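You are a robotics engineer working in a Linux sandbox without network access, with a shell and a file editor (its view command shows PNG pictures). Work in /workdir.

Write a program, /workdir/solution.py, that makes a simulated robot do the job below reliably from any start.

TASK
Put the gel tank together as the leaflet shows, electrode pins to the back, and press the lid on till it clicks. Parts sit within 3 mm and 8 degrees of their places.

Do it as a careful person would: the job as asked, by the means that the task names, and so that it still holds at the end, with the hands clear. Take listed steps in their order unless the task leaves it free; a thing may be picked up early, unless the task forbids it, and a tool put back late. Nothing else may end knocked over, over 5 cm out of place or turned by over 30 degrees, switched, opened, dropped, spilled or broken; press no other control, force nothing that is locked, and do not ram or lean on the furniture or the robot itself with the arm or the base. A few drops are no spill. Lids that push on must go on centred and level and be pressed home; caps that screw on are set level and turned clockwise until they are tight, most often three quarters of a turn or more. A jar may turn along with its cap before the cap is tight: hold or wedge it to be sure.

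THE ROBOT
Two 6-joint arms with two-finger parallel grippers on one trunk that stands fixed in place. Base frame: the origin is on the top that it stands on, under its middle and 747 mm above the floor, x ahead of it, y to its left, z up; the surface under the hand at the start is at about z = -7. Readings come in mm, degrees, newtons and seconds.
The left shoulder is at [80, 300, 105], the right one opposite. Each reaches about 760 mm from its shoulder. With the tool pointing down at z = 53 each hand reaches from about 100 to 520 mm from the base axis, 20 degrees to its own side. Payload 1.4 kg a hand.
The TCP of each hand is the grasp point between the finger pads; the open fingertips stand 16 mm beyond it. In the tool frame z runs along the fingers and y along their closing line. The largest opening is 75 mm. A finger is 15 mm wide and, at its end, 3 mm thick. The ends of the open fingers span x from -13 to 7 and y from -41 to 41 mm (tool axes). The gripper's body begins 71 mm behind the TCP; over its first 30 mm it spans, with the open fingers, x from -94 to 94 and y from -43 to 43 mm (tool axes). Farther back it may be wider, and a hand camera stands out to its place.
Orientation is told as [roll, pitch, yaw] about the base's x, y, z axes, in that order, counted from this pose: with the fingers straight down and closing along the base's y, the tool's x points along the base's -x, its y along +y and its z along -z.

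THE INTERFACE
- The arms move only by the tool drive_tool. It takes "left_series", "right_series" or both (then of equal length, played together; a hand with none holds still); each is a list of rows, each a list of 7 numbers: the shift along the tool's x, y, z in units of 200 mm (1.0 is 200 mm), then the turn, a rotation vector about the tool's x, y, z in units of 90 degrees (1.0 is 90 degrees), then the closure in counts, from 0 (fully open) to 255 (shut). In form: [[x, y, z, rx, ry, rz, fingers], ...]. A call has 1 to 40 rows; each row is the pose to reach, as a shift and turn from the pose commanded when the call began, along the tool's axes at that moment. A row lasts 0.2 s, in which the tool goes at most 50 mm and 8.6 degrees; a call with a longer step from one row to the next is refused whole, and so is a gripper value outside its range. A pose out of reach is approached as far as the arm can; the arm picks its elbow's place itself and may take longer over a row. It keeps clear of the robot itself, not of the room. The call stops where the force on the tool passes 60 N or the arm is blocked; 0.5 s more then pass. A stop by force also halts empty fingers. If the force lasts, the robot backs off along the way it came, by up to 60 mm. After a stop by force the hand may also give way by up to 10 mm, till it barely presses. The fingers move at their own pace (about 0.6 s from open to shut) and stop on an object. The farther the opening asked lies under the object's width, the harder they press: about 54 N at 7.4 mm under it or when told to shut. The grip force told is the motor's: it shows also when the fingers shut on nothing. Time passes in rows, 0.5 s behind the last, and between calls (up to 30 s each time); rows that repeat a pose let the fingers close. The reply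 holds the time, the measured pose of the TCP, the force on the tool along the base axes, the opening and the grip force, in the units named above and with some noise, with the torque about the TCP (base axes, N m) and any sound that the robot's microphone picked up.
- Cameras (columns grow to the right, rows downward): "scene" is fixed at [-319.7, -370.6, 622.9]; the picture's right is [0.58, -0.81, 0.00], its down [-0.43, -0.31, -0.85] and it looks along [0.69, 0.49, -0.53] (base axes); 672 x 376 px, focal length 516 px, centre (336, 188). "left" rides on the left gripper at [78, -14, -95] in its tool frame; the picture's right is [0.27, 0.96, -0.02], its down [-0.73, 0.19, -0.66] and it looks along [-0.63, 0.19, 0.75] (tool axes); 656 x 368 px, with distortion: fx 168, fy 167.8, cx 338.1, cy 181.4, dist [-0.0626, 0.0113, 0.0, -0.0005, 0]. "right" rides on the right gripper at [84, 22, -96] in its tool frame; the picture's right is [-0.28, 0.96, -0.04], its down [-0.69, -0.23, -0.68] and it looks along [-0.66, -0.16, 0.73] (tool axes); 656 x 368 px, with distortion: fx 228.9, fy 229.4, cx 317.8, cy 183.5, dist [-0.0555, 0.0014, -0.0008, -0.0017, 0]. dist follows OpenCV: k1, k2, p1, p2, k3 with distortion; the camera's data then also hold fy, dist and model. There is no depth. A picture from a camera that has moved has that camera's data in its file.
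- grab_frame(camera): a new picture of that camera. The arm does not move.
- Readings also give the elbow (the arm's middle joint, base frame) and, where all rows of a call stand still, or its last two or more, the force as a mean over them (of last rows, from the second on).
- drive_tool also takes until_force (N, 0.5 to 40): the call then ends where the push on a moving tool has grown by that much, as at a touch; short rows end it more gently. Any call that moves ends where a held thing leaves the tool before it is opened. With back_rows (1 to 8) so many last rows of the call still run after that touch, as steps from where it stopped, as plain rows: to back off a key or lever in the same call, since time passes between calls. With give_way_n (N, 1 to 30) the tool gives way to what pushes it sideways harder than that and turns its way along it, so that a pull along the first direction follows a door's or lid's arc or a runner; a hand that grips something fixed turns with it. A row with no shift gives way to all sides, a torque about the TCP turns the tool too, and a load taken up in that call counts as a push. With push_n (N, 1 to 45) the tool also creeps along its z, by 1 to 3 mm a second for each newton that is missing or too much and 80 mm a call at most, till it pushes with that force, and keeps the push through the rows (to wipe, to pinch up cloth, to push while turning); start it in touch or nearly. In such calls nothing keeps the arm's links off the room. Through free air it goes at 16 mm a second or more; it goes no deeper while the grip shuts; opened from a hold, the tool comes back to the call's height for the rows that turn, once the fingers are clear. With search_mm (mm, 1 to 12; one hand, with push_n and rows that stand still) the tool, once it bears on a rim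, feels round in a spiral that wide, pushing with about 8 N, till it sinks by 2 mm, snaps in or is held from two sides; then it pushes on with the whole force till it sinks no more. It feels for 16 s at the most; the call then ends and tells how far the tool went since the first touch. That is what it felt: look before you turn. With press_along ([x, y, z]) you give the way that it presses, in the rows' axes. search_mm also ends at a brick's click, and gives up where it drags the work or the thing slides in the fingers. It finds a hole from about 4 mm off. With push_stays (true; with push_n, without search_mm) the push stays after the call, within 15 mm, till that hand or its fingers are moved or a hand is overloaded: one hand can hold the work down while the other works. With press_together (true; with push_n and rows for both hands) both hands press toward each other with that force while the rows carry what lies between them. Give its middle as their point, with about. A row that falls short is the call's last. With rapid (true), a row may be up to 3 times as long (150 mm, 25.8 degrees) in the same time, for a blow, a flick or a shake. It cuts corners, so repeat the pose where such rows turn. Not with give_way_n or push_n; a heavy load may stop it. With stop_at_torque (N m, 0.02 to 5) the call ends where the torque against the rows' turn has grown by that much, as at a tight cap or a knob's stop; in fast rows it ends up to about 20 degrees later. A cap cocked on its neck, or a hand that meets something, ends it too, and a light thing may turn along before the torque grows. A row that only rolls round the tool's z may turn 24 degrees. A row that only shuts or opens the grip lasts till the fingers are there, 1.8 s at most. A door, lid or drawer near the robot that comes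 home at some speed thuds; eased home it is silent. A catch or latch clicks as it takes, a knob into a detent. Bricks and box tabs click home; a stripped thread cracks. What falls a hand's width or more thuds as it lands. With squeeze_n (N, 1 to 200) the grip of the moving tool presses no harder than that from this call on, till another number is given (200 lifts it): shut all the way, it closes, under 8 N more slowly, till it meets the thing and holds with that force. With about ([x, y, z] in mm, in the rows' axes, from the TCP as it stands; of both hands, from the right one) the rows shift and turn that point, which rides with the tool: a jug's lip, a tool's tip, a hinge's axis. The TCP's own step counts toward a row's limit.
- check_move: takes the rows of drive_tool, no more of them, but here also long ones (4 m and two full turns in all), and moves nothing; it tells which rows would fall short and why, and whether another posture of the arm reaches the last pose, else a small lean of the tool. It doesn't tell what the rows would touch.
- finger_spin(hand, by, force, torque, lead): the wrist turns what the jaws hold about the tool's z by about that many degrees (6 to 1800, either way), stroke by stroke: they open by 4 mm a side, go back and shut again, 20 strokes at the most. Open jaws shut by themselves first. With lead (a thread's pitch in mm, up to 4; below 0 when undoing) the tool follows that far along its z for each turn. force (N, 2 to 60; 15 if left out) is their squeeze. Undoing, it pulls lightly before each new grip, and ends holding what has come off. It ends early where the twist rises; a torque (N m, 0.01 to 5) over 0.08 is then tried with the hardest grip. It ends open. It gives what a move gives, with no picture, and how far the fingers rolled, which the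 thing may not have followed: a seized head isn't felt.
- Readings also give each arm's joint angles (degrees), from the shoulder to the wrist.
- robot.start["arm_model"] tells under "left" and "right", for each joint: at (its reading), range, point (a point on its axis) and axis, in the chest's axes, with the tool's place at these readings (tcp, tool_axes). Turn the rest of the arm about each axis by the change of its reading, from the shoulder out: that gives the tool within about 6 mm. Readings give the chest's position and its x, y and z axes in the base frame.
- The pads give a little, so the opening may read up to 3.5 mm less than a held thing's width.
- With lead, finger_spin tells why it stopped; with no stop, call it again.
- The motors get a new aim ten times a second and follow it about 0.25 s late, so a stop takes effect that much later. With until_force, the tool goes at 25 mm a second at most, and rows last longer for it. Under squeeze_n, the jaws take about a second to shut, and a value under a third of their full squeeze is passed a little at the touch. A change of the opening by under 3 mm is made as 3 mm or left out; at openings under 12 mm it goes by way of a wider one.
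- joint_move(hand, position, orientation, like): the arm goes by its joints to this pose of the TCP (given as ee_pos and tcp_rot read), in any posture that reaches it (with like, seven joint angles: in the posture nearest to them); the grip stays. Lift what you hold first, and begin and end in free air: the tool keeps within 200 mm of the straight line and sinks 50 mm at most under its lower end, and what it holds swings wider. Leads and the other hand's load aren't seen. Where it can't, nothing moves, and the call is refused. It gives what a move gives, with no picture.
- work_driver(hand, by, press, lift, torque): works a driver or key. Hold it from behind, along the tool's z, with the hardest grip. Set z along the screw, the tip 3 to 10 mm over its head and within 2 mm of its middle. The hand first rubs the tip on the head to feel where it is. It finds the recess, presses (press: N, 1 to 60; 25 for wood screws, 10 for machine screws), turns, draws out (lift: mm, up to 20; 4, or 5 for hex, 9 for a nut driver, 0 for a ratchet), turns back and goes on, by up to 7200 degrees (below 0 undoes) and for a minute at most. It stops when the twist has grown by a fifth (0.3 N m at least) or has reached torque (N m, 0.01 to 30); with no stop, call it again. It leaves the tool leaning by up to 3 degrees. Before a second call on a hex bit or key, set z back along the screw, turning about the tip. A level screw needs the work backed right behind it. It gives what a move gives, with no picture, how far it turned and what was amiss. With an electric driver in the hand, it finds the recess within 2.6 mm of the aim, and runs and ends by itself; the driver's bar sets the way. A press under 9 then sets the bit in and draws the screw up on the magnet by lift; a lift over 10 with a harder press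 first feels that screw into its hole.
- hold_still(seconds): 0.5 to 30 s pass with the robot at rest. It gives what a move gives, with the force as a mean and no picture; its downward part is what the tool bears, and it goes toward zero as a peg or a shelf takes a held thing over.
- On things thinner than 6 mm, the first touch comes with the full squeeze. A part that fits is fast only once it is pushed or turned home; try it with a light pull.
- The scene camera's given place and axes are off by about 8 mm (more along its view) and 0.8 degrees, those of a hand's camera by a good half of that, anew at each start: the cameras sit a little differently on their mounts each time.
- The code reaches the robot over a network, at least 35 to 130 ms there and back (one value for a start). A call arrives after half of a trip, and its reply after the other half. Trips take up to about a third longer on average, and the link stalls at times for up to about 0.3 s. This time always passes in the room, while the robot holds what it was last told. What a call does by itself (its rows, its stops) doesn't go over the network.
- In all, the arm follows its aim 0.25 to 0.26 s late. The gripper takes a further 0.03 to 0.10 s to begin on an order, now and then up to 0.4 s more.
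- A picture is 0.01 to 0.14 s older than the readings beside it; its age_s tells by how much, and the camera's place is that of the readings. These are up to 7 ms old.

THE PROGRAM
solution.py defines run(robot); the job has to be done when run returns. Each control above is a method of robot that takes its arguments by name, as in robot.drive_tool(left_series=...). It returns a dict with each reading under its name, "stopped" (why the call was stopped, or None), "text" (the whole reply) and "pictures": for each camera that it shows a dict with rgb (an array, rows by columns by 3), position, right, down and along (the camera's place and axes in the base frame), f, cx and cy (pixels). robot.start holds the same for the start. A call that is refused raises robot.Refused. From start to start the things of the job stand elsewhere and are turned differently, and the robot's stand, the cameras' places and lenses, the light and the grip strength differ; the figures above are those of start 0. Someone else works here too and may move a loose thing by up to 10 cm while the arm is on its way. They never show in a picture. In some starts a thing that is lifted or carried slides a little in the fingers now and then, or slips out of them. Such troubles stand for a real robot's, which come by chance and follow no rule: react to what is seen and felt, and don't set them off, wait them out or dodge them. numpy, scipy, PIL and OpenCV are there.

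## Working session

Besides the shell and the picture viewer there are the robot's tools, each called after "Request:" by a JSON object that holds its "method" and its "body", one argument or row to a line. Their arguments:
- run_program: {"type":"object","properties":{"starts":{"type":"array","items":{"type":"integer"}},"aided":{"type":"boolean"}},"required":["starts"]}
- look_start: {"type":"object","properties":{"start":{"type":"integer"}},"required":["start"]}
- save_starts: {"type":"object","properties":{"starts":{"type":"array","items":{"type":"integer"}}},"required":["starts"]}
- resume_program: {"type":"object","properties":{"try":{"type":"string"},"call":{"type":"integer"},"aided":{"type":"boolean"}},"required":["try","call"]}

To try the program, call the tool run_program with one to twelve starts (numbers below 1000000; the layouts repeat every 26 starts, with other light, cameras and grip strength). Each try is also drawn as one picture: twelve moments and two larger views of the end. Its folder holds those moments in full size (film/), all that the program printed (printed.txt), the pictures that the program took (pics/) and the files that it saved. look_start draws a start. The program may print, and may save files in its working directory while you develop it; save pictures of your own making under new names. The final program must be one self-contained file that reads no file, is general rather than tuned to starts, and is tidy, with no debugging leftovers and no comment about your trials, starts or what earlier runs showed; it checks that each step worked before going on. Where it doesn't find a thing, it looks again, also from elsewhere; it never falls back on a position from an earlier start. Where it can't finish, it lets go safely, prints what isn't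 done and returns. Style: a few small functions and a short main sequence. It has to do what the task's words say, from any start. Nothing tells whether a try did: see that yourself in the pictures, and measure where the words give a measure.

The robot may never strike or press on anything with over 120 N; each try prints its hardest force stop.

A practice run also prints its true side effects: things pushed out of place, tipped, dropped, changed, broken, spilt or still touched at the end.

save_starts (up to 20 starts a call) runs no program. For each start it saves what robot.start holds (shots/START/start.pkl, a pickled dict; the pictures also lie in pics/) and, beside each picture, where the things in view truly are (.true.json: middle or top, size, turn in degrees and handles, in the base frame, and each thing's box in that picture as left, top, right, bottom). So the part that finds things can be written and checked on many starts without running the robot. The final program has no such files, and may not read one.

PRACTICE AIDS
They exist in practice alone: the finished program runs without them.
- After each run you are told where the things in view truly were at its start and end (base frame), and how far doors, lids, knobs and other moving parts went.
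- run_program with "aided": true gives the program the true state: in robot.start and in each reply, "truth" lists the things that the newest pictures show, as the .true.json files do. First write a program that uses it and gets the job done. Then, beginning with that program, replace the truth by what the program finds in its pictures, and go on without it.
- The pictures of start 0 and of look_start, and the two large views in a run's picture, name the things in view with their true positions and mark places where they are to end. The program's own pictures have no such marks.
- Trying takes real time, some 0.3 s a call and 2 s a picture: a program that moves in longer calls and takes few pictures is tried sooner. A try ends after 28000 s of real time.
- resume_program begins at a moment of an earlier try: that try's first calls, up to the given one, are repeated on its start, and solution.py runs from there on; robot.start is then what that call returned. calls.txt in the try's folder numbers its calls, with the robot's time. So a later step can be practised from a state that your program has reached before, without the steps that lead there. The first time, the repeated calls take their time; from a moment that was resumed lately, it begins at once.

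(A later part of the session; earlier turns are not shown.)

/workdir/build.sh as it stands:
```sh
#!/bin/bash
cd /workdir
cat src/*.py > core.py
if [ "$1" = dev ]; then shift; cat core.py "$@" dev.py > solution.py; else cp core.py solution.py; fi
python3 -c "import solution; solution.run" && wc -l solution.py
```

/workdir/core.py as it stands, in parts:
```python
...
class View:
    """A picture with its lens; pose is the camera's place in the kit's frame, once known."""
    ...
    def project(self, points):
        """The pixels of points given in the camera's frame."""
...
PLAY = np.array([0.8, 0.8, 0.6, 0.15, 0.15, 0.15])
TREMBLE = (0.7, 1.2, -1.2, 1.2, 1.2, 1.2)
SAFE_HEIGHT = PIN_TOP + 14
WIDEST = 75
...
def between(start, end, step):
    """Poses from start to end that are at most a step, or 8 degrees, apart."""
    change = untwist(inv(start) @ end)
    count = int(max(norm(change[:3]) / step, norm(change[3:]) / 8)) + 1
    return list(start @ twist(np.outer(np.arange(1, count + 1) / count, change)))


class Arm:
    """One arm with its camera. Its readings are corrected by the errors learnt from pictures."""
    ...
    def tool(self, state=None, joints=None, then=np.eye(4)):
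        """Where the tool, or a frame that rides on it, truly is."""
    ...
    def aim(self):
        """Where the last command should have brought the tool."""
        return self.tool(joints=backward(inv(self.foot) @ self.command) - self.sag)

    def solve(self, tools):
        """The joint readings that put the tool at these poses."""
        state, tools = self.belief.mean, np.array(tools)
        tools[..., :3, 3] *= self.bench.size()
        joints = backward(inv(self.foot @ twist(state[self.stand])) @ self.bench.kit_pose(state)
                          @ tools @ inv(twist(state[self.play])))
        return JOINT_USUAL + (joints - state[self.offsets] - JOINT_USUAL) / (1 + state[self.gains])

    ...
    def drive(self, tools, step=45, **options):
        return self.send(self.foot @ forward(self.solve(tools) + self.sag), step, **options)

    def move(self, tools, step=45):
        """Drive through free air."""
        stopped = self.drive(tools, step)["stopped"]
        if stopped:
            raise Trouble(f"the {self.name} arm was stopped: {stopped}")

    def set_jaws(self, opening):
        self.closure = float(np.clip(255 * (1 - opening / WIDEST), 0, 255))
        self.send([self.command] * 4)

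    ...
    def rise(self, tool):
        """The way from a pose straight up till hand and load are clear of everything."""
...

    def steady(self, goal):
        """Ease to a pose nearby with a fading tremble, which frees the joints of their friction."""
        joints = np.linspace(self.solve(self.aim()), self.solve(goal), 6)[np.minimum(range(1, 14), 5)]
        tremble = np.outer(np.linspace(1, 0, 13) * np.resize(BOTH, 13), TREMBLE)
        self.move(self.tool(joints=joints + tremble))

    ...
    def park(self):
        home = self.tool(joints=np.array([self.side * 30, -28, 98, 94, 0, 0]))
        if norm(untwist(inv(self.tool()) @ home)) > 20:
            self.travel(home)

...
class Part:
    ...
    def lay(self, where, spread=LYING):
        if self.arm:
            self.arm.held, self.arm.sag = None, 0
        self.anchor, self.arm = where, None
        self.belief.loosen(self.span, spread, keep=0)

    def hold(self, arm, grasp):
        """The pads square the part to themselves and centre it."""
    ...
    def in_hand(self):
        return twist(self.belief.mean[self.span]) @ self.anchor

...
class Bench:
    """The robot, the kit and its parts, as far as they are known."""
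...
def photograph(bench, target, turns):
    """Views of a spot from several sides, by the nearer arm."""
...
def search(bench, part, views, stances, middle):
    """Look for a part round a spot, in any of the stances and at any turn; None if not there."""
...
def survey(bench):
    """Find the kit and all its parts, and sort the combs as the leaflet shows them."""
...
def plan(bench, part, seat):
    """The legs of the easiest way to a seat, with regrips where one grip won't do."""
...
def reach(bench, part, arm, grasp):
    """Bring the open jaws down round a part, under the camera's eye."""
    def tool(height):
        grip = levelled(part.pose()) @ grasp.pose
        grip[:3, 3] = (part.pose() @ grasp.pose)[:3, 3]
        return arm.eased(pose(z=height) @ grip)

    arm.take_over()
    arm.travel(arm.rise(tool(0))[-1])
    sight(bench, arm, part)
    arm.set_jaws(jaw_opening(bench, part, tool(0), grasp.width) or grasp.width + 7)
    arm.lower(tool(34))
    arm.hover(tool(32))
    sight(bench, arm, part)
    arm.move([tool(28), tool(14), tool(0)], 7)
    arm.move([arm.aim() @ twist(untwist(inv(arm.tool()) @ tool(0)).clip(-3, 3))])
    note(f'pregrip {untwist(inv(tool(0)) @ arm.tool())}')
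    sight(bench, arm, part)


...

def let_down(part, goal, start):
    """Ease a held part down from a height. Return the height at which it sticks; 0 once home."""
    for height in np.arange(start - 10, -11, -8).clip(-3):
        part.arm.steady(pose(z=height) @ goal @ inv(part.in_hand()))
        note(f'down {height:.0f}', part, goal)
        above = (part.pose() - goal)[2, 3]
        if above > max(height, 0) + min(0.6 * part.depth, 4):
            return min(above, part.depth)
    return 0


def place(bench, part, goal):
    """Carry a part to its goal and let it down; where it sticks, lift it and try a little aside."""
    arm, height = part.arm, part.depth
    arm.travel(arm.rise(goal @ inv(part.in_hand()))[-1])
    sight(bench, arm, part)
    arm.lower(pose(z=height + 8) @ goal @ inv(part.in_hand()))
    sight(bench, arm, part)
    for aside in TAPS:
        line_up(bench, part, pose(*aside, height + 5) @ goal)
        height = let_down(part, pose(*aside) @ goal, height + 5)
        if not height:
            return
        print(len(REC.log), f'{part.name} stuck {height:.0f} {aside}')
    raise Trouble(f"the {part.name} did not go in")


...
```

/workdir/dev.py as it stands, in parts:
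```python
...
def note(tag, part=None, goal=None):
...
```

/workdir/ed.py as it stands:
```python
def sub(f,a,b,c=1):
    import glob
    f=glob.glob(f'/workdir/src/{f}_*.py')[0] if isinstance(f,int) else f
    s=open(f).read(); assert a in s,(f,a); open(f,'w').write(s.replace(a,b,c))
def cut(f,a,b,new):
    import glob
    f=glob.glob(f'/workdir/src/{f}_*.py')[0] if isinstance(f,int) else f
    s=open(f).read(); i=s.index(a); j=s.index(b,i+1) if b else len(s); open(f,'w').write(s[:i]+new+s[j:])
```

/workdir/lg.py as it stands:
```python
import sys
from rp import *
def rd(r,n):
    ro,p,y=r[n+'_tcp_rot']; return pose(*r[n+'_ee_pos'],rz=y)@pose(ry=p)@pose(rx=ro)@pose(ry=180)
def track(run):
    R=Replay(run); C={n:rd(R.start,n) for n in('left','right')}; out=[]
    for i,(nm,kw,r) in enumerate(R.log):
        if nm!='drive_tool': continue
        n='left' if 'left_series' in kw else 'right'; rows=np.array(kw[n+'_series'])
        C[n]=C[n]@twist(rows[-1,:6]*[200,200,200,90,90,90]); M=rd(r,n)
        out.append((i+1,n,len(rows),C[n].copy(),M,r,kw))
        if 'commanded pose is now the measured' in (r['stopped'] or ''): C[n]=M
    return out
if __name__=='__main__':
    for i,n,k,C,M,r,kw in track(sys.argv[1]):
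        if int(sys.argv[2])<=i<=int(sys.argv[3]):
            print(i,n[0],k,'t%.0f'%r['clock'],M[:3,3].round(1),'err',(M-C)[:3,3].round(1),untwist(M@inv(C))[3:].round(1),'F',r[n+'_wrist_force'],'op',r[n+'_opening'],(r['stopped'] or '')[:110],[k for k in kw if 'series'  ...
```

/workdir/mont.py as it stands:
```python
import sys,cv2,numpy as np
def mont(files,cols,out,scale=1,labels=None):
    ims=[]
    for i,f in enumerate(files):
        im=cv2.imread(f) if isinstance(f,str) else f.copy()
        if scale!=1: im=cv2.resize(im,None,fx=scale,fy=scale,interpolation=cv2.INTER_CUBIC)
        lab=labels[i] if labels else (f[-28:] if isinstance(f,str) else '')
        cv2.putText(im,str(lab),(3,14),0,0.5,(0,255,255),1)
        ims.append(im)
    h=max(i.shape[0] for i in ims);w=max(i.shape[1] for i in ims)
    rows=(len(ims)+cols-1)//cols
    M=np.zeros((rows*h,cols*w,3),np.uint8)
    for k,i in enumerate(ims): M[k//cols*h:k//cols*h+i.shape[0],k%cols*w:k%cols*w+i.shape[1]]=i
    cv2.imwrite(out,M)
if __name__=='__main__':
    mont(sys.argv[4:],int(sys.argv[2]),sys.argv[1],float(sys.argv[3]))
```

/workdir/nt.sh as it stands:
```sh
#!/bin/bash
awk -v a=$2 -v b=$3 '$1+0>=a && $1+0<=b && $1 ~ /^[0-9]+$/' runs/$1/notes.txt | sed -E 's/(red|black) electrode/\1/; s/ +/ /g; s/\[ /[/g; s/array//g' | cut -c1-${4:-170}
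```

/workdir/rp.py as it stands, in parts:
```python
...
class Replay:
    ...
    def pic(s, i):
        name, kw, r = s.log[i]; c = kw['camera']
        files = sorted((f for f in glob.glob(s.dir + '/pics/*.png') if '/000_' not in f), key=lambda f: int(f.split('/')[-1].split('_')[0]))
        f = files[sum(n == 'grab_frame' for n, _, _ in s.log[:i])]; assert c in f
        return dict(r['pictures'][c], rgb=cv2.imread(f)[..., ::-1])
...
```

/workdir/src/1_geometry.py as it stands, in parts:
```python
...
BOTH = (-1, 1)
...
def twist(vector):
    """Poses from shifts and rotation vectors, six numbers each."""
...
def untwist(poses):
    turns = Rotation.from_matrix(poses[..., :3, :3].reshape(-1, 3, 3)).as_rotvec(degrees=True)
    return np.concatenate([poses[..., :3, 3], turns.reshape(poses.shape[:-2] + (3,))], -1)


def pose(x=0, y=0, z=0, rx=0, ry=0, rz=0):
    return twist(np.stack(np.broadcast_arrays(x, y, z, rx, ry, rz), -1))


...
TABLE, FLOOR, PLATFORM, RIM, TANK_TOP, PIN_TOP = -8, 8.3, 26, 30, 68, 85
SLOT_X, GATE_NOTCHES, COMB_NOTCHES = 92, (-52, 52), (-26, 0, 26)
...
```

```bash
cd /workdir && ./nt.sh 016_start39 380 450 135; grep -h "down" runs/016_*/notes.txt | grep -E "down -[1-3]" | sed -E 's/(red|black) //' | python3 -c "
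import sys,re,numpy as np
from collections import defaultdict
D=defaultdict(list)
for l in sys.stdin:
    D[l.split()[3]].append(float(re.search(r'at \[(.*?)\]',l).group(1).split()[2]))
for k,v in D.items(): print(k,np.histogram(v,np.arange(-3,9))[0])
"
```

```text
381 pregrip [1.1 -0.3 0.6 0.0 -0.2 0.1]
382 sight k0.88 lid sc 0.84 at [341.4 37.3 -0.7 -1.9 4.1 -41.6] op 70.7 F [1.0 -0.4 0.6]
384 sight k0.89 lid sc 0.82 at [341.6 37.4 -0.8 -1.8 3.0 -41.9] op 54.5 F [-1.9 0.6 0.6] hand [0.0 0.5 0.0 -1.8 -0.4 0.6]
387 sight k0.93 lid sc 0.8 at [340.9 34.8 94.4 -3.2 2.5 -41.9] op 54.3 F [-1.8 0.9 -5.9] hand [0.1 0.2 0.1 -1.7 -0.6 0.5]
389 shifted 0.4 0.53 0.77 lid sc 0.8 at [1.4 -3.1 89.6 -1.4 -0.6 0.3] op 54.0 F [-1.4 -0.8 -6.8] hand [0.1 0.2 0.1 -1.7 -0.6 0.5]
389 sight k0.72 lid sc 0.77 at [2.7 -4.0 87.5 -4.9 -1.6 0.2] op 54.0 F [-1.4 -0.8 -6.8] hand [-0.4 -0.3 2.4 -0.7 2.8 0.3]
391 sight k0.71 lid sc 0.79 at [3.1 -2.4 79.5 -2.1 -1.4 -0.2] op 54.0 F [3.4 3.0 -0.5] hand [-0.4 -0.4 2.3 -0.6 2.9 0.4]
393 sight k0.72 lid sc 0.8 at [2.7 -4.2 78.9 -1.5 -1.4 0.1] op 54.0 F [-0.4 -0.8 -5.3] hand [-0.4 -0.4 2.3 -0.6 3.0 0.4]
395 sight k0.70 lid sc 0.81 at [0.7 -1.4 86.0 -0.6 -0.5 -0.1] op 54.0 F [1.3 1.3 -3.2] hand [-0.4 -0.4 2.3 -0.6 3.0 0.4]
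397 sight k0.73 lid sc 0.79 at [1.5 -0.6 89.0 -0.2 -0.3 -0.1] op 54.0 F [0.0 -0.7 -4.8] hand [-0.4 -0.4 2.3 -0.5 3.0 0.4]
399 sight k0.74 lid sc 0.8 at [-0.3 0.1 89.4 -0.1 -0.0 0.2] op 54.0 F [0.2 0.1 -3.3] hand [-0.4 -0.4 2.3 -0.5 3.0 0.4]
400 down 17 lid sc 0.8 at [-0.7 -0.1 17.3 0.0 0.2 0.1] op 54.0 F [0.6 0.8 -3.5] hand [-0.4 -0.4 2.3 -0.5 3.0 0.4]
401 down 9 lid sc 0.8 at [-0.3 -0.0 9.3 -0.1 0.1 -0.0] op 54.0 F [-0.1 0.6 -2.6] hand [-0.4 -0.4 2.3 -0.5 3.0 0.4]
402 down 1 lid sc 0.8 at [-0.7 -0.8 4.7 0.2 0.5 0.2] op 54.0 F [-0.6 -0.6 -3.0] hand [-0.4 -0.4 2.3 -0.5 3.0 0.4]
403 down -3 lid sc 0.8 at [-1.4 -0.9 4.3 0.2 0.9 0.3] op 54.0 F [-0.1 0.3 -0.2] hand [-0.4 -0.4 2.3 -0.5 3.0 0.4]
405 sight k0.73 lid sc 0.78 at [-0.2 -0.9 72.4 -0.2 0.1 0.1] op 54.0 F [-0.7 -0.4 -5.0] hand [-0.3 -0.4 2.4 -0.5 3.3 0.4]
407 sight k0.72 lid sc 0.79 at [0.5 -0.7 70.8 -0.3 -0.2 -0.0] op 54.0 F [0.0 -1.1 -4.5] hand [-0.3 -0.4 2.4 -0.5 3.5 0.4]
409 sight k0.73 lid sc 0.78 at [0.0 -0.1 71.5 -0.2 -0.1 -0.1] op 54.0 F [0.8 -0.3 -3.9] hand [-0.3 -0.3 2.4 -0.4 3.6 0.4]
410 down -1 lid sc 0.78 at [-1.8 -0.8 4.4 0.1 0.7 0.3] op 54.0 F [3.0 2.2 -1.9] hand [-0.3 -0.3 2.4 -0.4 3.6 0.4]
412 sight k0.72 lid sc 0.75 at [-0.2 0.6 71.0 -0.4 0.0 0.2] op 54.0 F [-0.5 -0.8 -4.4] hand [-0.2 -0.3 2.4 -0.4 3.8 0.5]
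414 sight k0.72 lid sc 0.77 at [-0.3 1.3 71.1 -0.3 -0.0 -0.0] op 54.0 F [0.7 2.1 -4.0] hand [-0.2 -0.3 2.4 -0.4 4.0 0.5]
415 down -1 lid sc 0.77 at [-1.1 -0.4 4.4 -0.1 0.6 0.1] op 54.0 F [1.5 2.5 -3.2] hand [-0.2 -0.3 2.4 -0.4 4.0 0.5]
417 sight k0.69 lid sc 0.77 at [-0.4 -1.3 71.9 -0.2 -0.0 0.1] op 54.0 F [-0.5 -0.1 -3.8] hand [-0.2 -0.3 2.4 -0.4 4.1 0.5]
418 down -1 lid sc 0.77 at [-1.2 0.6 4.4 0.2 0.6 0.1] op 54.0 F [1.1 0.4 -2.1] hand [-0.2 -0.3 2.4 -0.4 4.1 0.5]
420 sight k0.68 lid sc 0.76 at [2.3 -0.5 71.9 -0.2 -0.0 -0.1] op 54.0 F [-0.7 0.2 -4.2] hand [-0.2 -0.3 2.4 -0.4 4.3 0.5]
422 sight k0.68 lid sc 0.77 at [1.7 -0.5 72.0 -0.3 0.0 0.1] op 54.0 F [-1.5 -0.6 -4.3] hand [-0.1 -0.3 2.4 -0.3 4.4 0.5]
423 down -1 lid sc 0.77 at [-2.1 0.5 4.0 0.2 0.5 0.0] op 54.0 F [-1.1 -1.0 -2.1] hand [-0.1 -0.3 2.4 -0.3 4.4 0.5]
425 sight k0.68 lid sc 0.76 at [-1.8 0.1 71.5 -0.1 -0.1 0.0] op 54.0 F [-0.9 -0.6 -4.3] hand [-0.1 -0.2 2.4 -0.3 4.6 0.5]
426 down -1 lid sc 0.76 at [-0.3 0.3 4.1 0.0 0.6 -0.1] op 54.0 F [0.6 1.0 -1.2] hand [-0.1 -0.2 2.4 -0.3 4.6 0.5]
428 sight k0.70 lid sc 0.76 at [-0.3 1.8 71.5 -0.4 -0.1 0.1] op 54.0 F [-0.4 0.5 -3.8] hand [-0.1 -0.2 2.3 -0.3 4.7 0.5]
430 sight k0.72 lid sc 0.76 at [1.0 1.9 71.3 -0.7 -0.0 -0.1] op 54.0 F [0.3 -0.3 -4.2] hand [-0.1 -0.2 2.3 -0.3 4.9 0.5]
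432 sight k0.70 lid sc 0.77 at [0.4 2.2 71.1 -0.4 -0.2 0.1] op 54.0 F [-0.6 -0.3 -4.9] hand [-0.1 -0.2 2.3 -0.3 5.0 0.5]
434 sight k0.72 lid sc 0.77 at [-0.0 2.9 71.3 -0.5 0.0 0.0] op 54.0 F [-0.1 -0.2 -3.9] hand [-0.1 -0.2 2.3 -0.3 5.1 0.5]
435 down -1 lid sc 0.77 at [0.3 -0.1 2.5 0.4 0.1 0.1] op 54.0 F [0.3 0.7 -2.3] hand [-0.1 -0.2 2.3 -0.3 5.1 0.5]
436 down -3 lid sc 0.77 at [0.0 -0.9 2.5 0.5 0.2 0.2] op 54.0 F [-2.9 -2.1 -3.1] hand [-0.1 -0.2 2.3 -0.3 5.1 0.5]
441 sight k0.71 lid sc 0.78 at [-0.6 3.8 63.5 1.8 -0.3 0.1] op 75.0 F [-2.2 -2.1 -1.6]
441 placed lid sc 0.78 at [-0.6 3.8 1.0 1.8 -0.3 0.1] op 75.0 F [-2.2 -2.1 -1.6]
441 plan [('right', 55, 10, ([0.0, 0.0]))] lid sc 0.78 at [-0.6 3.8 63.5 1.8 -0.3 0.1] op 75.0 F [-2.2 -2.1 -1.6]
443 sight k0.73 lid sc 0.85 at [-0.5 3.6 63.9 2.2 -0.2 0.1] op 75.0 F [-1.9 -1.6 -1.2]
447 sight k0.71 lid sc 0.85 at [-0.6 3.5 64.1 2.5 -0.2 0.1] op 71.1 F [-0.3 0.4 -0.3]
449 pregrip [0.7 -1.3 1.5 0.1 0.1 0.2]
450 sight k0.70 lid sc 0.83 at [-0.6 3.4 64.3 2.5 -0.2 0.2] op 71.1 F [-2.5 -1.2 -0.9]
electrode [ 0  3 19  7  1  1  0  0  0  0  0]
tray [ 0  0  0 25  6  1  1  6  2  1  0]
gate [ 0  2 11  9  1  1  0  0  0  0  0]
comb [ 0  0  9 22  2  1  4  0  0  0  0]
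lid [0 0 0 3 5 7 0 6 0 0 0]
```

```bash
cd /workdir
python3 - <<'EOF'
from ed import *
sub(3,'TREMBLE = (0.7, 1.2, -1.2, 1.2, 1.2, 1.2)\n','FRICTION = np.array([0.18, 0.3, 0.3, 0.25, 0.25, 0.25])\n')
sub(3,'np.resize(BOTH, 13), TREMBLE)','np.resize(BOTH, 13), FRICTION * [4, 4, -4, 4, 4, 4])')
sub(3,'    def steady(self, goal):','''    def creep(self, goal, step=3):
        """Go slowly to a pose nearby, each joint led by as much as its friction holds it back."""
        first, last = self.solve([self.aim(), goal])
        lead = FRICTION * np.clip((last - first) / 0.6, -1, 1)
        self.move(self.tool(joints=np.array([first + lead, last + lead, last + lead, last])), step)

    def steady(self, goal):''')
sub(7,'''    arm.move([tool(28), tool(14), tool(0)], 7)
    arm.move([arm.aim() @ twist(untwist(inv(arm.tool()) @ tool(0)).clip(-3, 3))])
''','''    arm.creep(tool(26))
    arm.creep(tool(0), 6)
''')
cut(7,'def let_down(','def place(','''def let_down(part, goal, start):
    """Ease a held part down from a height. Return the height at which it sticks; 0 once home."""
    for height in np.arange(start - 8, -10, -8).clip(-3):
        for attempt in part.arm.creep, part.arm.steady:
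            attempt(pose(z=height) @ goal @ inv(part.in_hand()))
            note(f'down {height:.0f} {attempt.__name__}', part, goal)
            above = (part.pose() - goal)[2, 3]
            if above < max(height, 0) + min(0.6 * part.depth, 5.3):
                break
        else:
            return min(above, part.depth)
    return 0


''')
EOF
cat > ex6.py <<'EOF'

# drop experiment: let parts fall during the lift / early carry, then look at them
def run(robot):
    bench = Bench(robot); survey(bench)
    rng = np.random.default_rng(int(abs(robot.start['left_ee_pos'][0] * 977 + robot.start['right_ee_pos'][2] * 131 + robot.start['pictures']['left']['f'] * 50)))
    tray = pose(z=PLATFORM)
    jobs = [(bench.electrodes[1], pose(SLOT_X, 0, FLOOR)), (bench.electrodes[0], pose(-SLOT_X, 0, FLOOR)), (bench.gates[0], pose(-52, 0, 30.5)), (bench.combs[rng.integers(3)], pose(0, 0, 31.5))]
    for part, seat in jobs:
        try:
            leg = plan(bench, part, seat)[0]; arm = leg.arm
            reach(bench, part, arm, leg.grasp); arm.set_jaws(0); part.hold(arm, leg.grasp)
            up = between(arm.aim(), arm.rise(arm.aim())[-1], 10)
            path = up + between(up[-1], arm.rise(leg.goal @ inv(part.in_hand()))[-1], 10)
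            k = min(len(path), rng.integers(2, 20))
            arm.move(path[:k], 20); last = part.pose()
            arm.set_jaws(min(arm.opening + 6, WIDEST)); part.lay(None); arm.set_jaws(WIDEST)
            arm.move(arm.rise(arm.aim()))
            photograph(bench, last[:2, 3], (-60, 0, 60))
            print(len(REC.log), part.name, 'dropped at', last[:3, 3].round())
        except Trouble as e:
            print(part.name, e); part.lay(None)
            for arm in bench.arms: arm.set_jaws(WIDEST); arm.drive(arm.rise(arm.tool()))
    for arm in bench.arms: arm.park()
    for c in ('scene',): robot.grab_frame(camera=c)
EOF
./build.sh dev ex6.py; python3 lg.py 015_start12 135 141; python3 lg.py 016_start53 159 164;python3 lg.py 016_start44 335 340
```

```text
1401 solution.py
136 r 4 t246 [ 422.9 -296.6   64.5] err [-2.3 -0.2 -5.8] [ 0.1  1.  -0.1] F [-0.6, 0.1, -0.8] op 54.9  
137 r 6 t248 [ 425.4 -296.2  142.4] err [-0.1  0.  -5.2] [-0.   0.9 -0. ] F [-0.2, 0.2, -1.6] op 54.9  
139 r 18 t250 [ 403.7 -213.4  147. ] err [ 147.1 -180.8   -1.2] [  -3.3    0.6 -103.3] F [0.4, 0.0, -0.5] op 0.0 stopped in row 5 (right hand): the held thing left the tool; the commanded pose is now the measured one 
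140 l 4 t252 [197.3 378.1 181.3] err [ 1.4 -0.4 -0.2] [ 0.1 -0.2 -0.2] F [0.0, -0.2, 0.7] op 75.0  
141 l 1 t252 [197.7 377.6 181.1] err [ 0.4 -0.5 -0.2] [-0.1  0.  -0. ] F [-0.4, 0.3, -0.8] op 75.0  
159 r 4 t299 [254.1 -42.3  27.4] err [-1.  1.  2.] [ 0.3 -0.   0.1] F [0.2, 0.8, 0.9] op 54.4  
161 r 1 t300 [253.9 -43.2  27.5] err [-0.3 -0.9 -3.5] [-0.2  0.3  0. ] F [-0.1, -0.9, -1.7] op 54.4  
162 r 6 t302 [254.  -42.7 110.3] err [ -0.8   0.4 -14. ] [-0.2  0.2  0.2] F [-0.2, 0.0, -2.1] op 0.0 stopped in row 6 (right hand): the held thing left the tool; the commanded pose is now the measured one 
163 l 4 t303 [197.8 378.9 182.1] err [1.9 0.4 0.6] [ 0.3 -0.2 -0.2] F [0.2, -0.3, -0.3] op 75.0  
164 l 1 t304 [198.2 378.7 182.1] err [ 0.4 -0.2 -0. ] [0.1 0.  0. ] F [0.3, 1.7, 1.3] op 75.0  
335 r 4 t580 [ 290.3 -348.3   30.4] err [-1.1 -0.4  0.9] [ 0.  -0.  -0.1] F [-0.4, -0.1, 1.9] op 55.1  
337 r 4 t581 [ 287.9 -346.6   49.1] err [-3.1  1.3 -3.1] [0.3 0.7 0.2] F [2.9, -1.6, -1.1] op 55.1  
338 r 5 t582 [ 289.7 -346.9   58.6] err [ -1.7   0.8 -71.3] [0.1 0.  0.2] F [-0.9, -0.3, -0.4] op 0.0 stopped in row 2 (right hand): the held thing left the tool; the commanded pose is now the measured one 
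339 l 4 t583 [197.  378.4 181.4] err [ 1.1 -0.1 -0.1] [-0.2  0.2 -0.1] F [0.7, -0.9, -0.3] op 74.9  
340 l 1 t584 [197.4 378.  181.4] err [ 0.4 -0.4  0. ] [-0.1 -0.  -0.1] F [-1.0, -0.5, -0.6] op 74.9  
```

Request:
{"method": "run_program", "body": {
  "starts": [4,7,9,15,18,20],
  "aided": true
}}

```text
start 4: the program ran to its end; ended at 289 s after 145 calls; force stops 0; side effects: none; picture: runs/017_start4/film.png
truly, at the start (base frame, mm): black electrode middle [454.0, -266.0, 38.0], turned 103.0 degrees; red electrode middle [266.0, 97.0, 38.0], turned -80.0 degrees; gel casting tray middle [418.0, 155.0, 14.0], turned 38.0 degrees; casting gate middle [312.0, -244.0, 22.0], turned 96.0 degrees; casting gate middle [315.0, -279.0, 22.0], turned 96.0 degrees; yellow gel comb middle [298.0, 172.0, 22.0], turned -84.0 degrees; green gel comb middle [301.0, 140.0, 22.0], turned -84.0 degrees; orange gel comb middle [295.0, 204.0, 22.0], turned 96.0 degrees; gel tank lid middle [370.0, -372.0, 17.0], turned -179.0 degrees; teal lab t-shirt middle [375.0, 411.0, 37.0], its own corners (two of the hem, then the upper outer ends) [[393.0, 319.0, -3.0], [355.0, 420.0, -5.0], [512.0, 344.0, 5.0], [323.0, 337.0, -6.0]], the middle of its top edge [396.0, 524.0, -2.0], 12% lying open; gel tank middle [354.0, -86.0, 34.0], turned -84.0 degrees; gel tank kit board middle [354.0, -86.0, 10.0], turned -84.0 degrees; gel tank leaflet middle [622.0, -58.0, 126.0], turned -84.0 degrees
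truly, at the end (base frame, mm): black electrode middle [449.0, -266.0, 38.0], turned 103.0 degrees; red electrode middle [337.0, 111.0, 28.0], turned -80.0 degrees; gel casting tray middle [418.0, 155.0, 14.0], turned 38.0 degrees; casting gate middle [363.0, -160.0, 25.0], turned 96.0 degrees; casting gate middle [315.0, -279.0, 22.0], turned 96.0 degrees; yellow gel comb middle [298.0, 172.0, 22.0], turned -84.0 degrees; green gel comb middle [317.0, 85.0, 4.0], turned -93.0 degrees; orange gel comb middle [295.0, 204.0, 22.0], turned 96.0 degrees; gel tank lid middle [370.0, -372.0, 17.0], turned -179.0 degrees; teal lab t-shirt middle [375.0, 411.0, 37.0], its own corners (two of the hem, then the upper outer ends) [[393.0, 319.0, -3.0], [355.0, 420.0, -5.0], [512.0, 344.0, 5.0], [323.0, 337.0, -6.0]], the middle of its top edge [396.0, 524.0, -2.0], 12% lying open; gel tank middle [354.0, -86.0, 34.0], turned -84.0 degrees; gel tank kit board middle [354.0, -86.0, 10.0], turned -84.0 degrees
81 red electrode dropped at [-196.0  -69.0   75.0]
102 black electrode dropped at [195.0  82.0  52.0]
122 gate dropped at [ 73.0 -37.0 100.0]
143 comb dropped at [-160.0  -21.0   99.0]
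real 290 cpu 41

start 7: the program ran to its end; ended at 290 s after 147 calls; force stops 0; side effects: none; picture: runs/017_start7/film.png
truly, at the start (base frame, mm): black electrode middle [416.0, -263.0, 38.0], turned 83.0 degrees; red electrode middle [294.0, 78.0, 38.0], turned 86.0 degrees; gel casting tray middle [490.0, 194.0, 14.0], turned 158.0 degrees; casting gate middle [276.0, -228.0, 22.0], turned 83.0 degrees; casting gate middle [272.0, -263.0, 22.0], turned 83.0 degrees; yellow gel comb middle [352.0, 154.0, 22.0], turned 83.0 degrees; green gel comb middle [356.0, 186.0, 22.0], turned 83.0 degrees; orange gel comb middle [360.0, 219.0, 22.0], turned -97.0 degrees; gel tank lid middle [398.0, -408.0, 17.0], turned -127.0 degrees; teal lab t-shirt middle [484.0, 398.0, 36.0], its own corners (two of the hem, then the upper outer ends) [[481.0, 304.0, -4.0], [467.0, 411.0, -5.0], [603.0, 303.0, 5.0], [417.0, 337.0, -6.0]], the middle of its top edge [529.0, 504.0, -3.0], 12% lying open; gel tank middle [353.0, -81.0, 34.0], turned -97.0 degrees; gel tank kit board middle [353.0, -81.0, 10.0], turned -97.0 degrees; gel tank leaflet middle [621.0, -114.0, 126.0], turned -97.0 degrees
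truly, at the end (base frame, mm): black electrode middle [463.0, -162.0, 6.0], turned 142.0 degrees; red electrode middle [294.0, 77.0, 38.0], turned 85.0 degrees; gel casting tray middle [490.0, 194.0, 14.0], turned 157.0 degrees; casting gate middle [282.0, -202.0, 16.0], turned 81.0 degrees; casting gate middle [272.0, -263.0, 22.0], turned 83.0 degrees; yellow gel comb middle [353.0, 114.0, 8.0], turned 50.0 degrees; green gel comb middle [356.0, 186.0, 22.0], turned 83.0 degrees; orange gel comb middle [360.0, 219.0, 22.0], turned -97.0 degrees; gel tank lid middle [398.0, -408.0, 17.0], turned -127.0 degrees; teal lab t-shirt middle [484.0, 398.0, 36.0], its own corners (two of the hem, then the upper outer ends) [[481.0, 304.0, -4.0], [467.0, 411.0, -5.0], [603.0, 303.0, 5.0], [417.0, 337.0, -6.0]], the middle of its top edge [529.0, 504.0, -3.0], 12% lying open; gel tank middle [353.0, -81.0, 34.0], turned -97.0 degrees; gel tank kit board middle [353.0, -81.0, 10.0], turned -97.0 degrees
83 red electrode dropped at [-151.0  -79.0   47.0]
104 black electrode dropped at [112.0  63.0  99.0]
124 gate dropped at [129.0 -53.0  99.0]
145 comb dropped at [-209.0  -25.0  100.0]
real 290 cpu 42

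start 9: the program ran to its end; ended at 292 s after 145 calls; force stops 0; side effects: none; picture: runs/017_start9/film.png
truly, at the start (base frame, mm): black electrode middle [264.0, 84.0, 45.0], turned -91.0 degrees; red electrode middle [432.0, -260.0, 45.0], turned 89.0 degrees; gel casting tray middle [446.0, 214.0, 20.0], turned 37.0 degrees; casting gate middle [289.0, -242.0, 28.0], turned 90.0 degrees; casting gate middle [289.0, -278.0, 28.0], turned -90.0 degrees; yellow gel comb middle [318.0, 177.0, 29.0], turned -90.0 degrees; green gel comb middle [318.0, 210.0, 29.0], turned 90.0 degrees; orange gel comb middle [318.0, 145.0, 29.0], turned -90.0 degrees; gel tank lid middle [396.0, -411.0, 22.0], turned -176.0 degrees; teal lab t-shirt middle [419.0, 404.0, 43.0], its own corners (two of the hem, then the upper outer ends) [[428.0, 310.0, 3.0], [400.0, 415.0, 1.0], [548.0, 324.0, 11.0], [360.0, 335.0, 1.0]], the middle of its top edge [451.0, 514.0, 4.0], 12% lying open; gel tank middle [348.0, -88.0, 41.0], turned -90.0 degrees; gel tank kit board middle [348.0, -88.0, 16.0], turned -90.0 degrees; gel tank leaflet middle [618.0, -87.0, 132.0], turned -90.0 degrees
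truly, at the end (base frame, mm): black electrode middle [315.0, 83.0, 52.0], turned -96.0 degrees; red electrode middle [432.0, -260.0, 45.0], turned 90.0 degrees; gel casting tray middle [446.0, 214.0, 20.0], turned 37.0 degrees; casting gate middle [291.0, -243.0, 35.0], turned 91.0 degrees; casting gate middle [289.0, -278.0, 28.0], turned -90.0 degrees; yellow gel comb middle [319.0, 127.0, 28.0], turned -96.0 degrees; green gel comb middle [318.0, 210.0, 29.0], turned 90.0 degrees; orange gel comb middle [318.0, 145.0, 29.0], turned -90.0 degrees; gel tank lid middle [396.0, -411.0, 22.0], turned -176.0 degrees; teal lab t-shirt middle [419.0, 404.0, 43.0], its own corners (two of the hem, then the upper outer ends) [[428.0, 311.0, 4.0], [400.0, 415.0, 1.0], [548.0, 324.0, 12.0], [360.0, 335.0, 1.0]], the middle of its top edge [451.0, 514.0, 4.0], 12% lying open; gel tank middle [348.0, -87.0, 41.0], turned -90.0 degrees; gel tank kit board middle [348.0, -88.0, 16.0], turned -90.0 degrees
80 red electrode dropped at [175.0  84.0  44.0]
101 black electrode dropped at [-169.0  -80.0   99.0]
122 gate dropped at [158.0 -61.0  39.0]
143 comb dropped at [-231.0  -25.0   99.0]
real 301 cpu 40

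start 15: the program ran to its end; ended at 282 s after 145 calls; force stops 0; side effects: none; picture: runs/017_start15/film.png
truly, at the start (base frame, mm): black electrode middle [254.0, 68.0, 35.0], turned 88.0 degrees; red electrode middle [409.0, -282.0, 35.0], turned 88.0 degrees; gel casting tray middle [423.0, 157.0, 11.0], turned -115.0 degrees; casting gate middle [267.0, -259.0, 19.0], turned 88.0 degrees; casting gate middle [266.0, -295.0, 19.0], turned 88.0 degrees; yellow gel comb middle [310.0, 126.0, 19.0], turned 88.0 degrees; green gel comb middle [313.0, 191.0, 19.0], turned 88.0 degrees; orange gel comb middle [311.0, 159.0, 19.0], turned 88.0 degrees; gel tank lid middle [361.0, -425.0, 14.0], turned -101.0 degrees; teal lab t-shirt middle [421.0, 382.0, 33.0], its own corners (two of the hem, then the upper outer ends) [[426.0, 288.0, -6.0], [403.0, 393.0, -8.0], [547.0, 297.0, 2.0], [359.0, 315.0, -9.0]], the middle of its top edge [457.0, 491.0, -5.0], 12% lying open; gel tank middle [332.0, -107.0, 32.0], turned -92.0 degrees; gel tank kit board middle [332.0, -107.0, 7.0], turned -92.0 degrees; gel tank leaflet middle [603.0, -120.0, 123.0], turned -91.0 degrees
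truly, at the end (base frame, mm): black electrode middle [254.0, 68.0, 35.0], turned 88.0 degrees; red electrode middle [403.0, -240.0, 28.0], turned 97.0 degrees; gel casting tray middle [423.0, 157.0, 11.0], turned -115.0 degrees; casting gate middle [267.0, -259.0, 19.0], turned 88.0 degrees; casting gate middle [266.0, -295.0, 19.0], turned 88.0 degrees; yellow gel comb middle [310.0, 126.0, 19.0], turned 88.0 degrees; green gel comb middle [313.0, 191.0, 19.0], turned 88.0 degrees; orange gel comb middle [311.0, 159.0, 19.0], turned 88.0 degrees; gel tank lid middle [361.0, -425.0, 14.0], turned -101.0 degrees; teal lab t-shirt middle [421.0, 382.0, 33.0], its own corners (two of the hem, then the upper outer ends) [[426.0, 288.0, -6.0], [403.0, 393.0, -8.0], [547.0, 297.0, 2.0], [359.0, 315.0, -9.0]], the middle of its top edge [457.0, 491.0, -6.0], 12% lying open; gel tank middle [332.0, -107.0, 32.0], turned -92.0 degrees; gel tank kit board middle [332.0, -107.0, 7.0], turned -92.0 degrees
80 red electrode dropped at [165.0  75.0  98.0]
101 black electrode dropped at [-175.0  -85.0   54.0]
122 gate dropped at [157.0 -61.0  58.0]
143 comb dropped at [-304.0  -30.0   96.0]
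real 293 cpu 40

start 18: the program ran to its end; ended at 295 s after 145 calls; force stops 0; side effects: none; picture: runs/017_start18/film.png
truly, at the start (base frame, mm): black electrode middle [429.0, -232.0, 37.0], turned 84.0 degrees; red electrode middle [297.0, 131.0, 37.0], turned 84.0 degrees; gel casting tray middle [503.0, 260.0, 12.0], turned -98.0 degrees; casting gate middle [288.0, -199.0, 20.0], turned 84.0 degrees; casting gate middle [284.0, -235.0, 20.0], turned 84.0 degrees; yellow gel comb middle [358.0, 187.0, 21.0], turned 84.0 degrees; green gel comb middle [364.0, 252.0, 21.0], turned 84.0 degrees; orange gel comb middle [361.0, 219.0, 21.0], turned 84.0 degrees; gel tank lid middle [293.0, -357.0, 16.0], turned 157.0 degrees; teal lab t-shirt middle [486.0, 432.0, 35.0], its own corners (two of the hem, then the upper outer ends) [[484.0, 337.0, -5.0], [468.0, 444.0, -7.0], [606.0, 338.0, 3.0], [419.0, 369.0, -8.0]], the middle of its top edge [529.0, 538.0, -4.0], 12% lying open; gel tank middle [363.0, -50.0, 33.0], turned -96.0 degrees; gel tank kit board middle [363.0, -50.0, 8.0], turned -96.0 degrees; gel tank leaflet middle [626.0, -113.0, 124.0], turned -96.0 degrees
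truly, at the end (base frame, mm): black electrode middle [483.0, -147.0, 5.0], turned 53.0 degrees; red electrode middle [255.0, 52.0, 5.0], turned -133.0 degrees; gel casting tray middle [503.0, 261.0, 12.0], turned -98.0 degrees; casting gate middle [290.0, -199.0, 27.0], turned 84.0 degrees; casting gate middle [284.0, -234.0, 20.0], turned 84.0 degrees; yellow gel comb middle [358.0, 187.0, 21.0], turned 84.0 degrees; green gel comb middle [364.0, 252.0, 21.0], turned 84.0 degrees; orange gel comb middle [361.0, 219.0, 21.0], turned 84.0 degrees; gel tank lid middle [293.0, -356.0, 16.0], turned 157.0 degrees; teal lab t-shirt middle [486.0, 432.0, 35.0], its own corners (two of the hem, then the upper outer ends) [[484.0, 337.0, -5.0], [468.0, 444.0, -7.0], [606.0, 338.0, 3.0], [419.0, 369.0, -8.0]], the middle of its top edge [529.0, 538.0, -4.0], 12% lying open; gel tank middle [364.0, -49.0, 33.0], turned -96.0 degrees; gel tank kit board middle [363.0, -50.0, 8.0], turned -96.0 degrees
81 red electrode dropped at [-128.0  -63.0   99.0]
102 black electrode dropped at [166.0  87.0  99.0]
122 gate dropped at [158.0 -61.0  21.0]
143 comb dropped at [-270.0  -30.0   49.0]
real 293 cpu 42

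start 20: the program ran to its end; ended at 282 s after 145 calls; force stops 0; side effects: none; picture: runs/017_start20/film.png
truly, at the start (base frame, mm): black electrode middle [430.0, -250.0, 38.0], turned 84.0 degrees; red electrode middle [298.0, 106.0, 38.0], turned 84.0 degrees; gel casting tray middle [538.0, 206.0, 14.0], turned -62.0 degrees; casting gate middle [291.0, -218.0, 22.0], turned 84.0 degrees; casting gate middle [287.0, -253.0, 22.0], turned 84.0 degrees; yellow gel comb middle [364.0, 225.0, 22.0], turned 84.0 degrees; green gel comb middle [358.0, 161.0, 22.0], turned 84.0 degrees; orange gel comb middle [361.0, 193.0, 22.0], turned 84.0 degrees; gel tank lid middle [343.0, -452.0, 14.0], turned 47.0 degrees; teal lab t-shirt middle [485.0, 411.0, 37.0], its own corners (two of the hem, then the upper outer ends) [[483.0, 317.0, -3.0], [467.0, 423.0, -5.0], [605.0, 318.0, 5.0], [418.0, 348.0, -6.0]], the middle of its top edge [527.0, 517.0, -2.0], 12% lying open; gel tank middle [364.0, -72.0, 34.0], turned -96.0 degrees; gel tank kit board middle [364.0, -72.0, 10.0], turned -96.0 degrees; gel tank leaflet middle [633.0, -93.0, 126.0], turned -94.0 degrees
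truly, at the end (base frame, mm): black electrode middle [472.0, -235.0, 14.0], turned 55.0 degrees; red electrode middle [290.0, 67.0, 11.0], turned -96.0 degrees; gel casting tray middle [538.0, 206.0, 14.0], turned -62.0 degrees; casting gate middle [334.0, -172.0, 36.0], turned 83.0 degrees; casting gate middle [287.0, -253.0, 22.0], turned 84.0 degrees; yellow gel comb middle [364.0, 225.0, 22.0], turned 84.0 degrees; green gel comb middle [358.0, 161.0, 22.0], turned 84.0 degrees; orange gel comb middle [361.0, 193.0, 22.0], turned 84.0 degrees; gel tank lid middle [343.0, -452.0, 14.0], turned 47.0 degrees; teal lab t-shirt middle [485.0, 411.0, 37.0], its own corners (two of the hem, then the upper outer ends) [[483.0, 317.0, -3.0], [467.0, 423.0, -5.0], [605.0, 318.0, 5.0], [418.0, 348.0, -6.0]], the middle of its top edge [527.0, 517.0, -2.0], 12% lying open; gel tank middle [364.0, -72.0, 34.0], turned -96.0 degrees; gel tank kit board middle [364.0, -71.0, 10.0], turned -96.0 degrees
81 red electrode dropped at [-177.0  -85.0   42.0]
102 black electrode dropped at [139.0  75.0  95.0]
122 gate dropped at [110.0 -47.0  99.0]
143 comb dropped at [-238.0  -30.0   97.0]
real 287 cpu 40
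```

```bash
cd /workdir
cat > t19.py <<'EOF'
from rp import *
import re
ims=[];tags=[]
for d in sorted(glob.glob('runs/017_*')):
    run=d[5:]; R=Replay(run)
    for l in open(d+'/printed.txt'):
        if 'dropped' not in l: continue
        i=int(l.split()[0]); name=l.split(' dropped')[0].split(' ',1)[1]
        p=R.pic(i-3); tr=R.log[i-3][2]['truth']
        if not ims: print(tr)
        h=int(p['f']*0.55)
        v=View(p); u=v.project(np.array([0,0.28,1.]))
        ims.append(cv2.resize(cv2.getRectSubPix(np.ascontiguousarray(p['rgb'][...,::-1]),(2*h+40,2*h),(328-0,100.)),(400,330),interpolation=cv2.INTER_CUBIC)); tags.append(run[9:]+' '+name)
mont(ims,4,'v/a.png',1,tags)
EOF
python3 t19.py | cut -c1-1200
```

```text
[{'name': 'black electrode', 'centre': [254.0, 68.0, 35.0], 'size': [11.0, 55.0, 75.0], 'yaw': 88.0, 'tilt': 0, 'foot_top_z': [-2.0, 73.0]}, {'name': 'red electrode', 'centre': [403.0, -240.0, 28.0], 'size': [11.0, 55.0, 75.0], 'yaw': 97.0, 'tilt': 42, 'foot_top_z': [-3.0, 60.0]}, {'name': 'gel casting tray', 'centre': [423.0, 157.0, 11.0], 'size': [118.0, 55.0, 26.0], 'yaw': -115.0, 'tilt': 0, 'foot_top_z': [-2.0, 24.0]}, {'name': 'casting gate', 'centre': [267.0, -259.0, 19.0], 'size': [6.0, 63.0, 33.0], 'yaw': 88.0, 'tilt': 0, 'foot_top_z': [2.0, 35.0]}, {'name': 'casting gate', 'centre': [266.0, -295.0, 19.0], 'size': [6.0, 63.0, 33.0], 'yaw': 88.0, 'tilt': 0, 'foot_top_z': [2.0, 35.0]}, {'name': 'yellow gel comb', 'centre': [310.0, 126.0, 19.0], 'size': [6.0, 63.0, 32.0], 'yaw': 88.0, 'tilt': 0, 'foot_top_z': [3.0, 35.0]}, {'name': 'green gel comb', 'centre': [313.0, 191.0, 19.0], 'size': [6.0, 63.0, 32.0], 'yaw': 88.0, 'tilt': 0, 'foot_top_z': [3.0, 35.0]}, {'name': 'orange gel comb', 'centre': [311.0, 159.0, 19.0], 'size': [6.0, 63.0, 32.0], 'yaw':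 88.0, 'tilt': 0, 'foot_top_z': [3.0, 35.0]}, {'name': 'gel tank lid', 'centre': [361.0, -425.0, 14.0], 'size': [236.0, 103.0, 32
```

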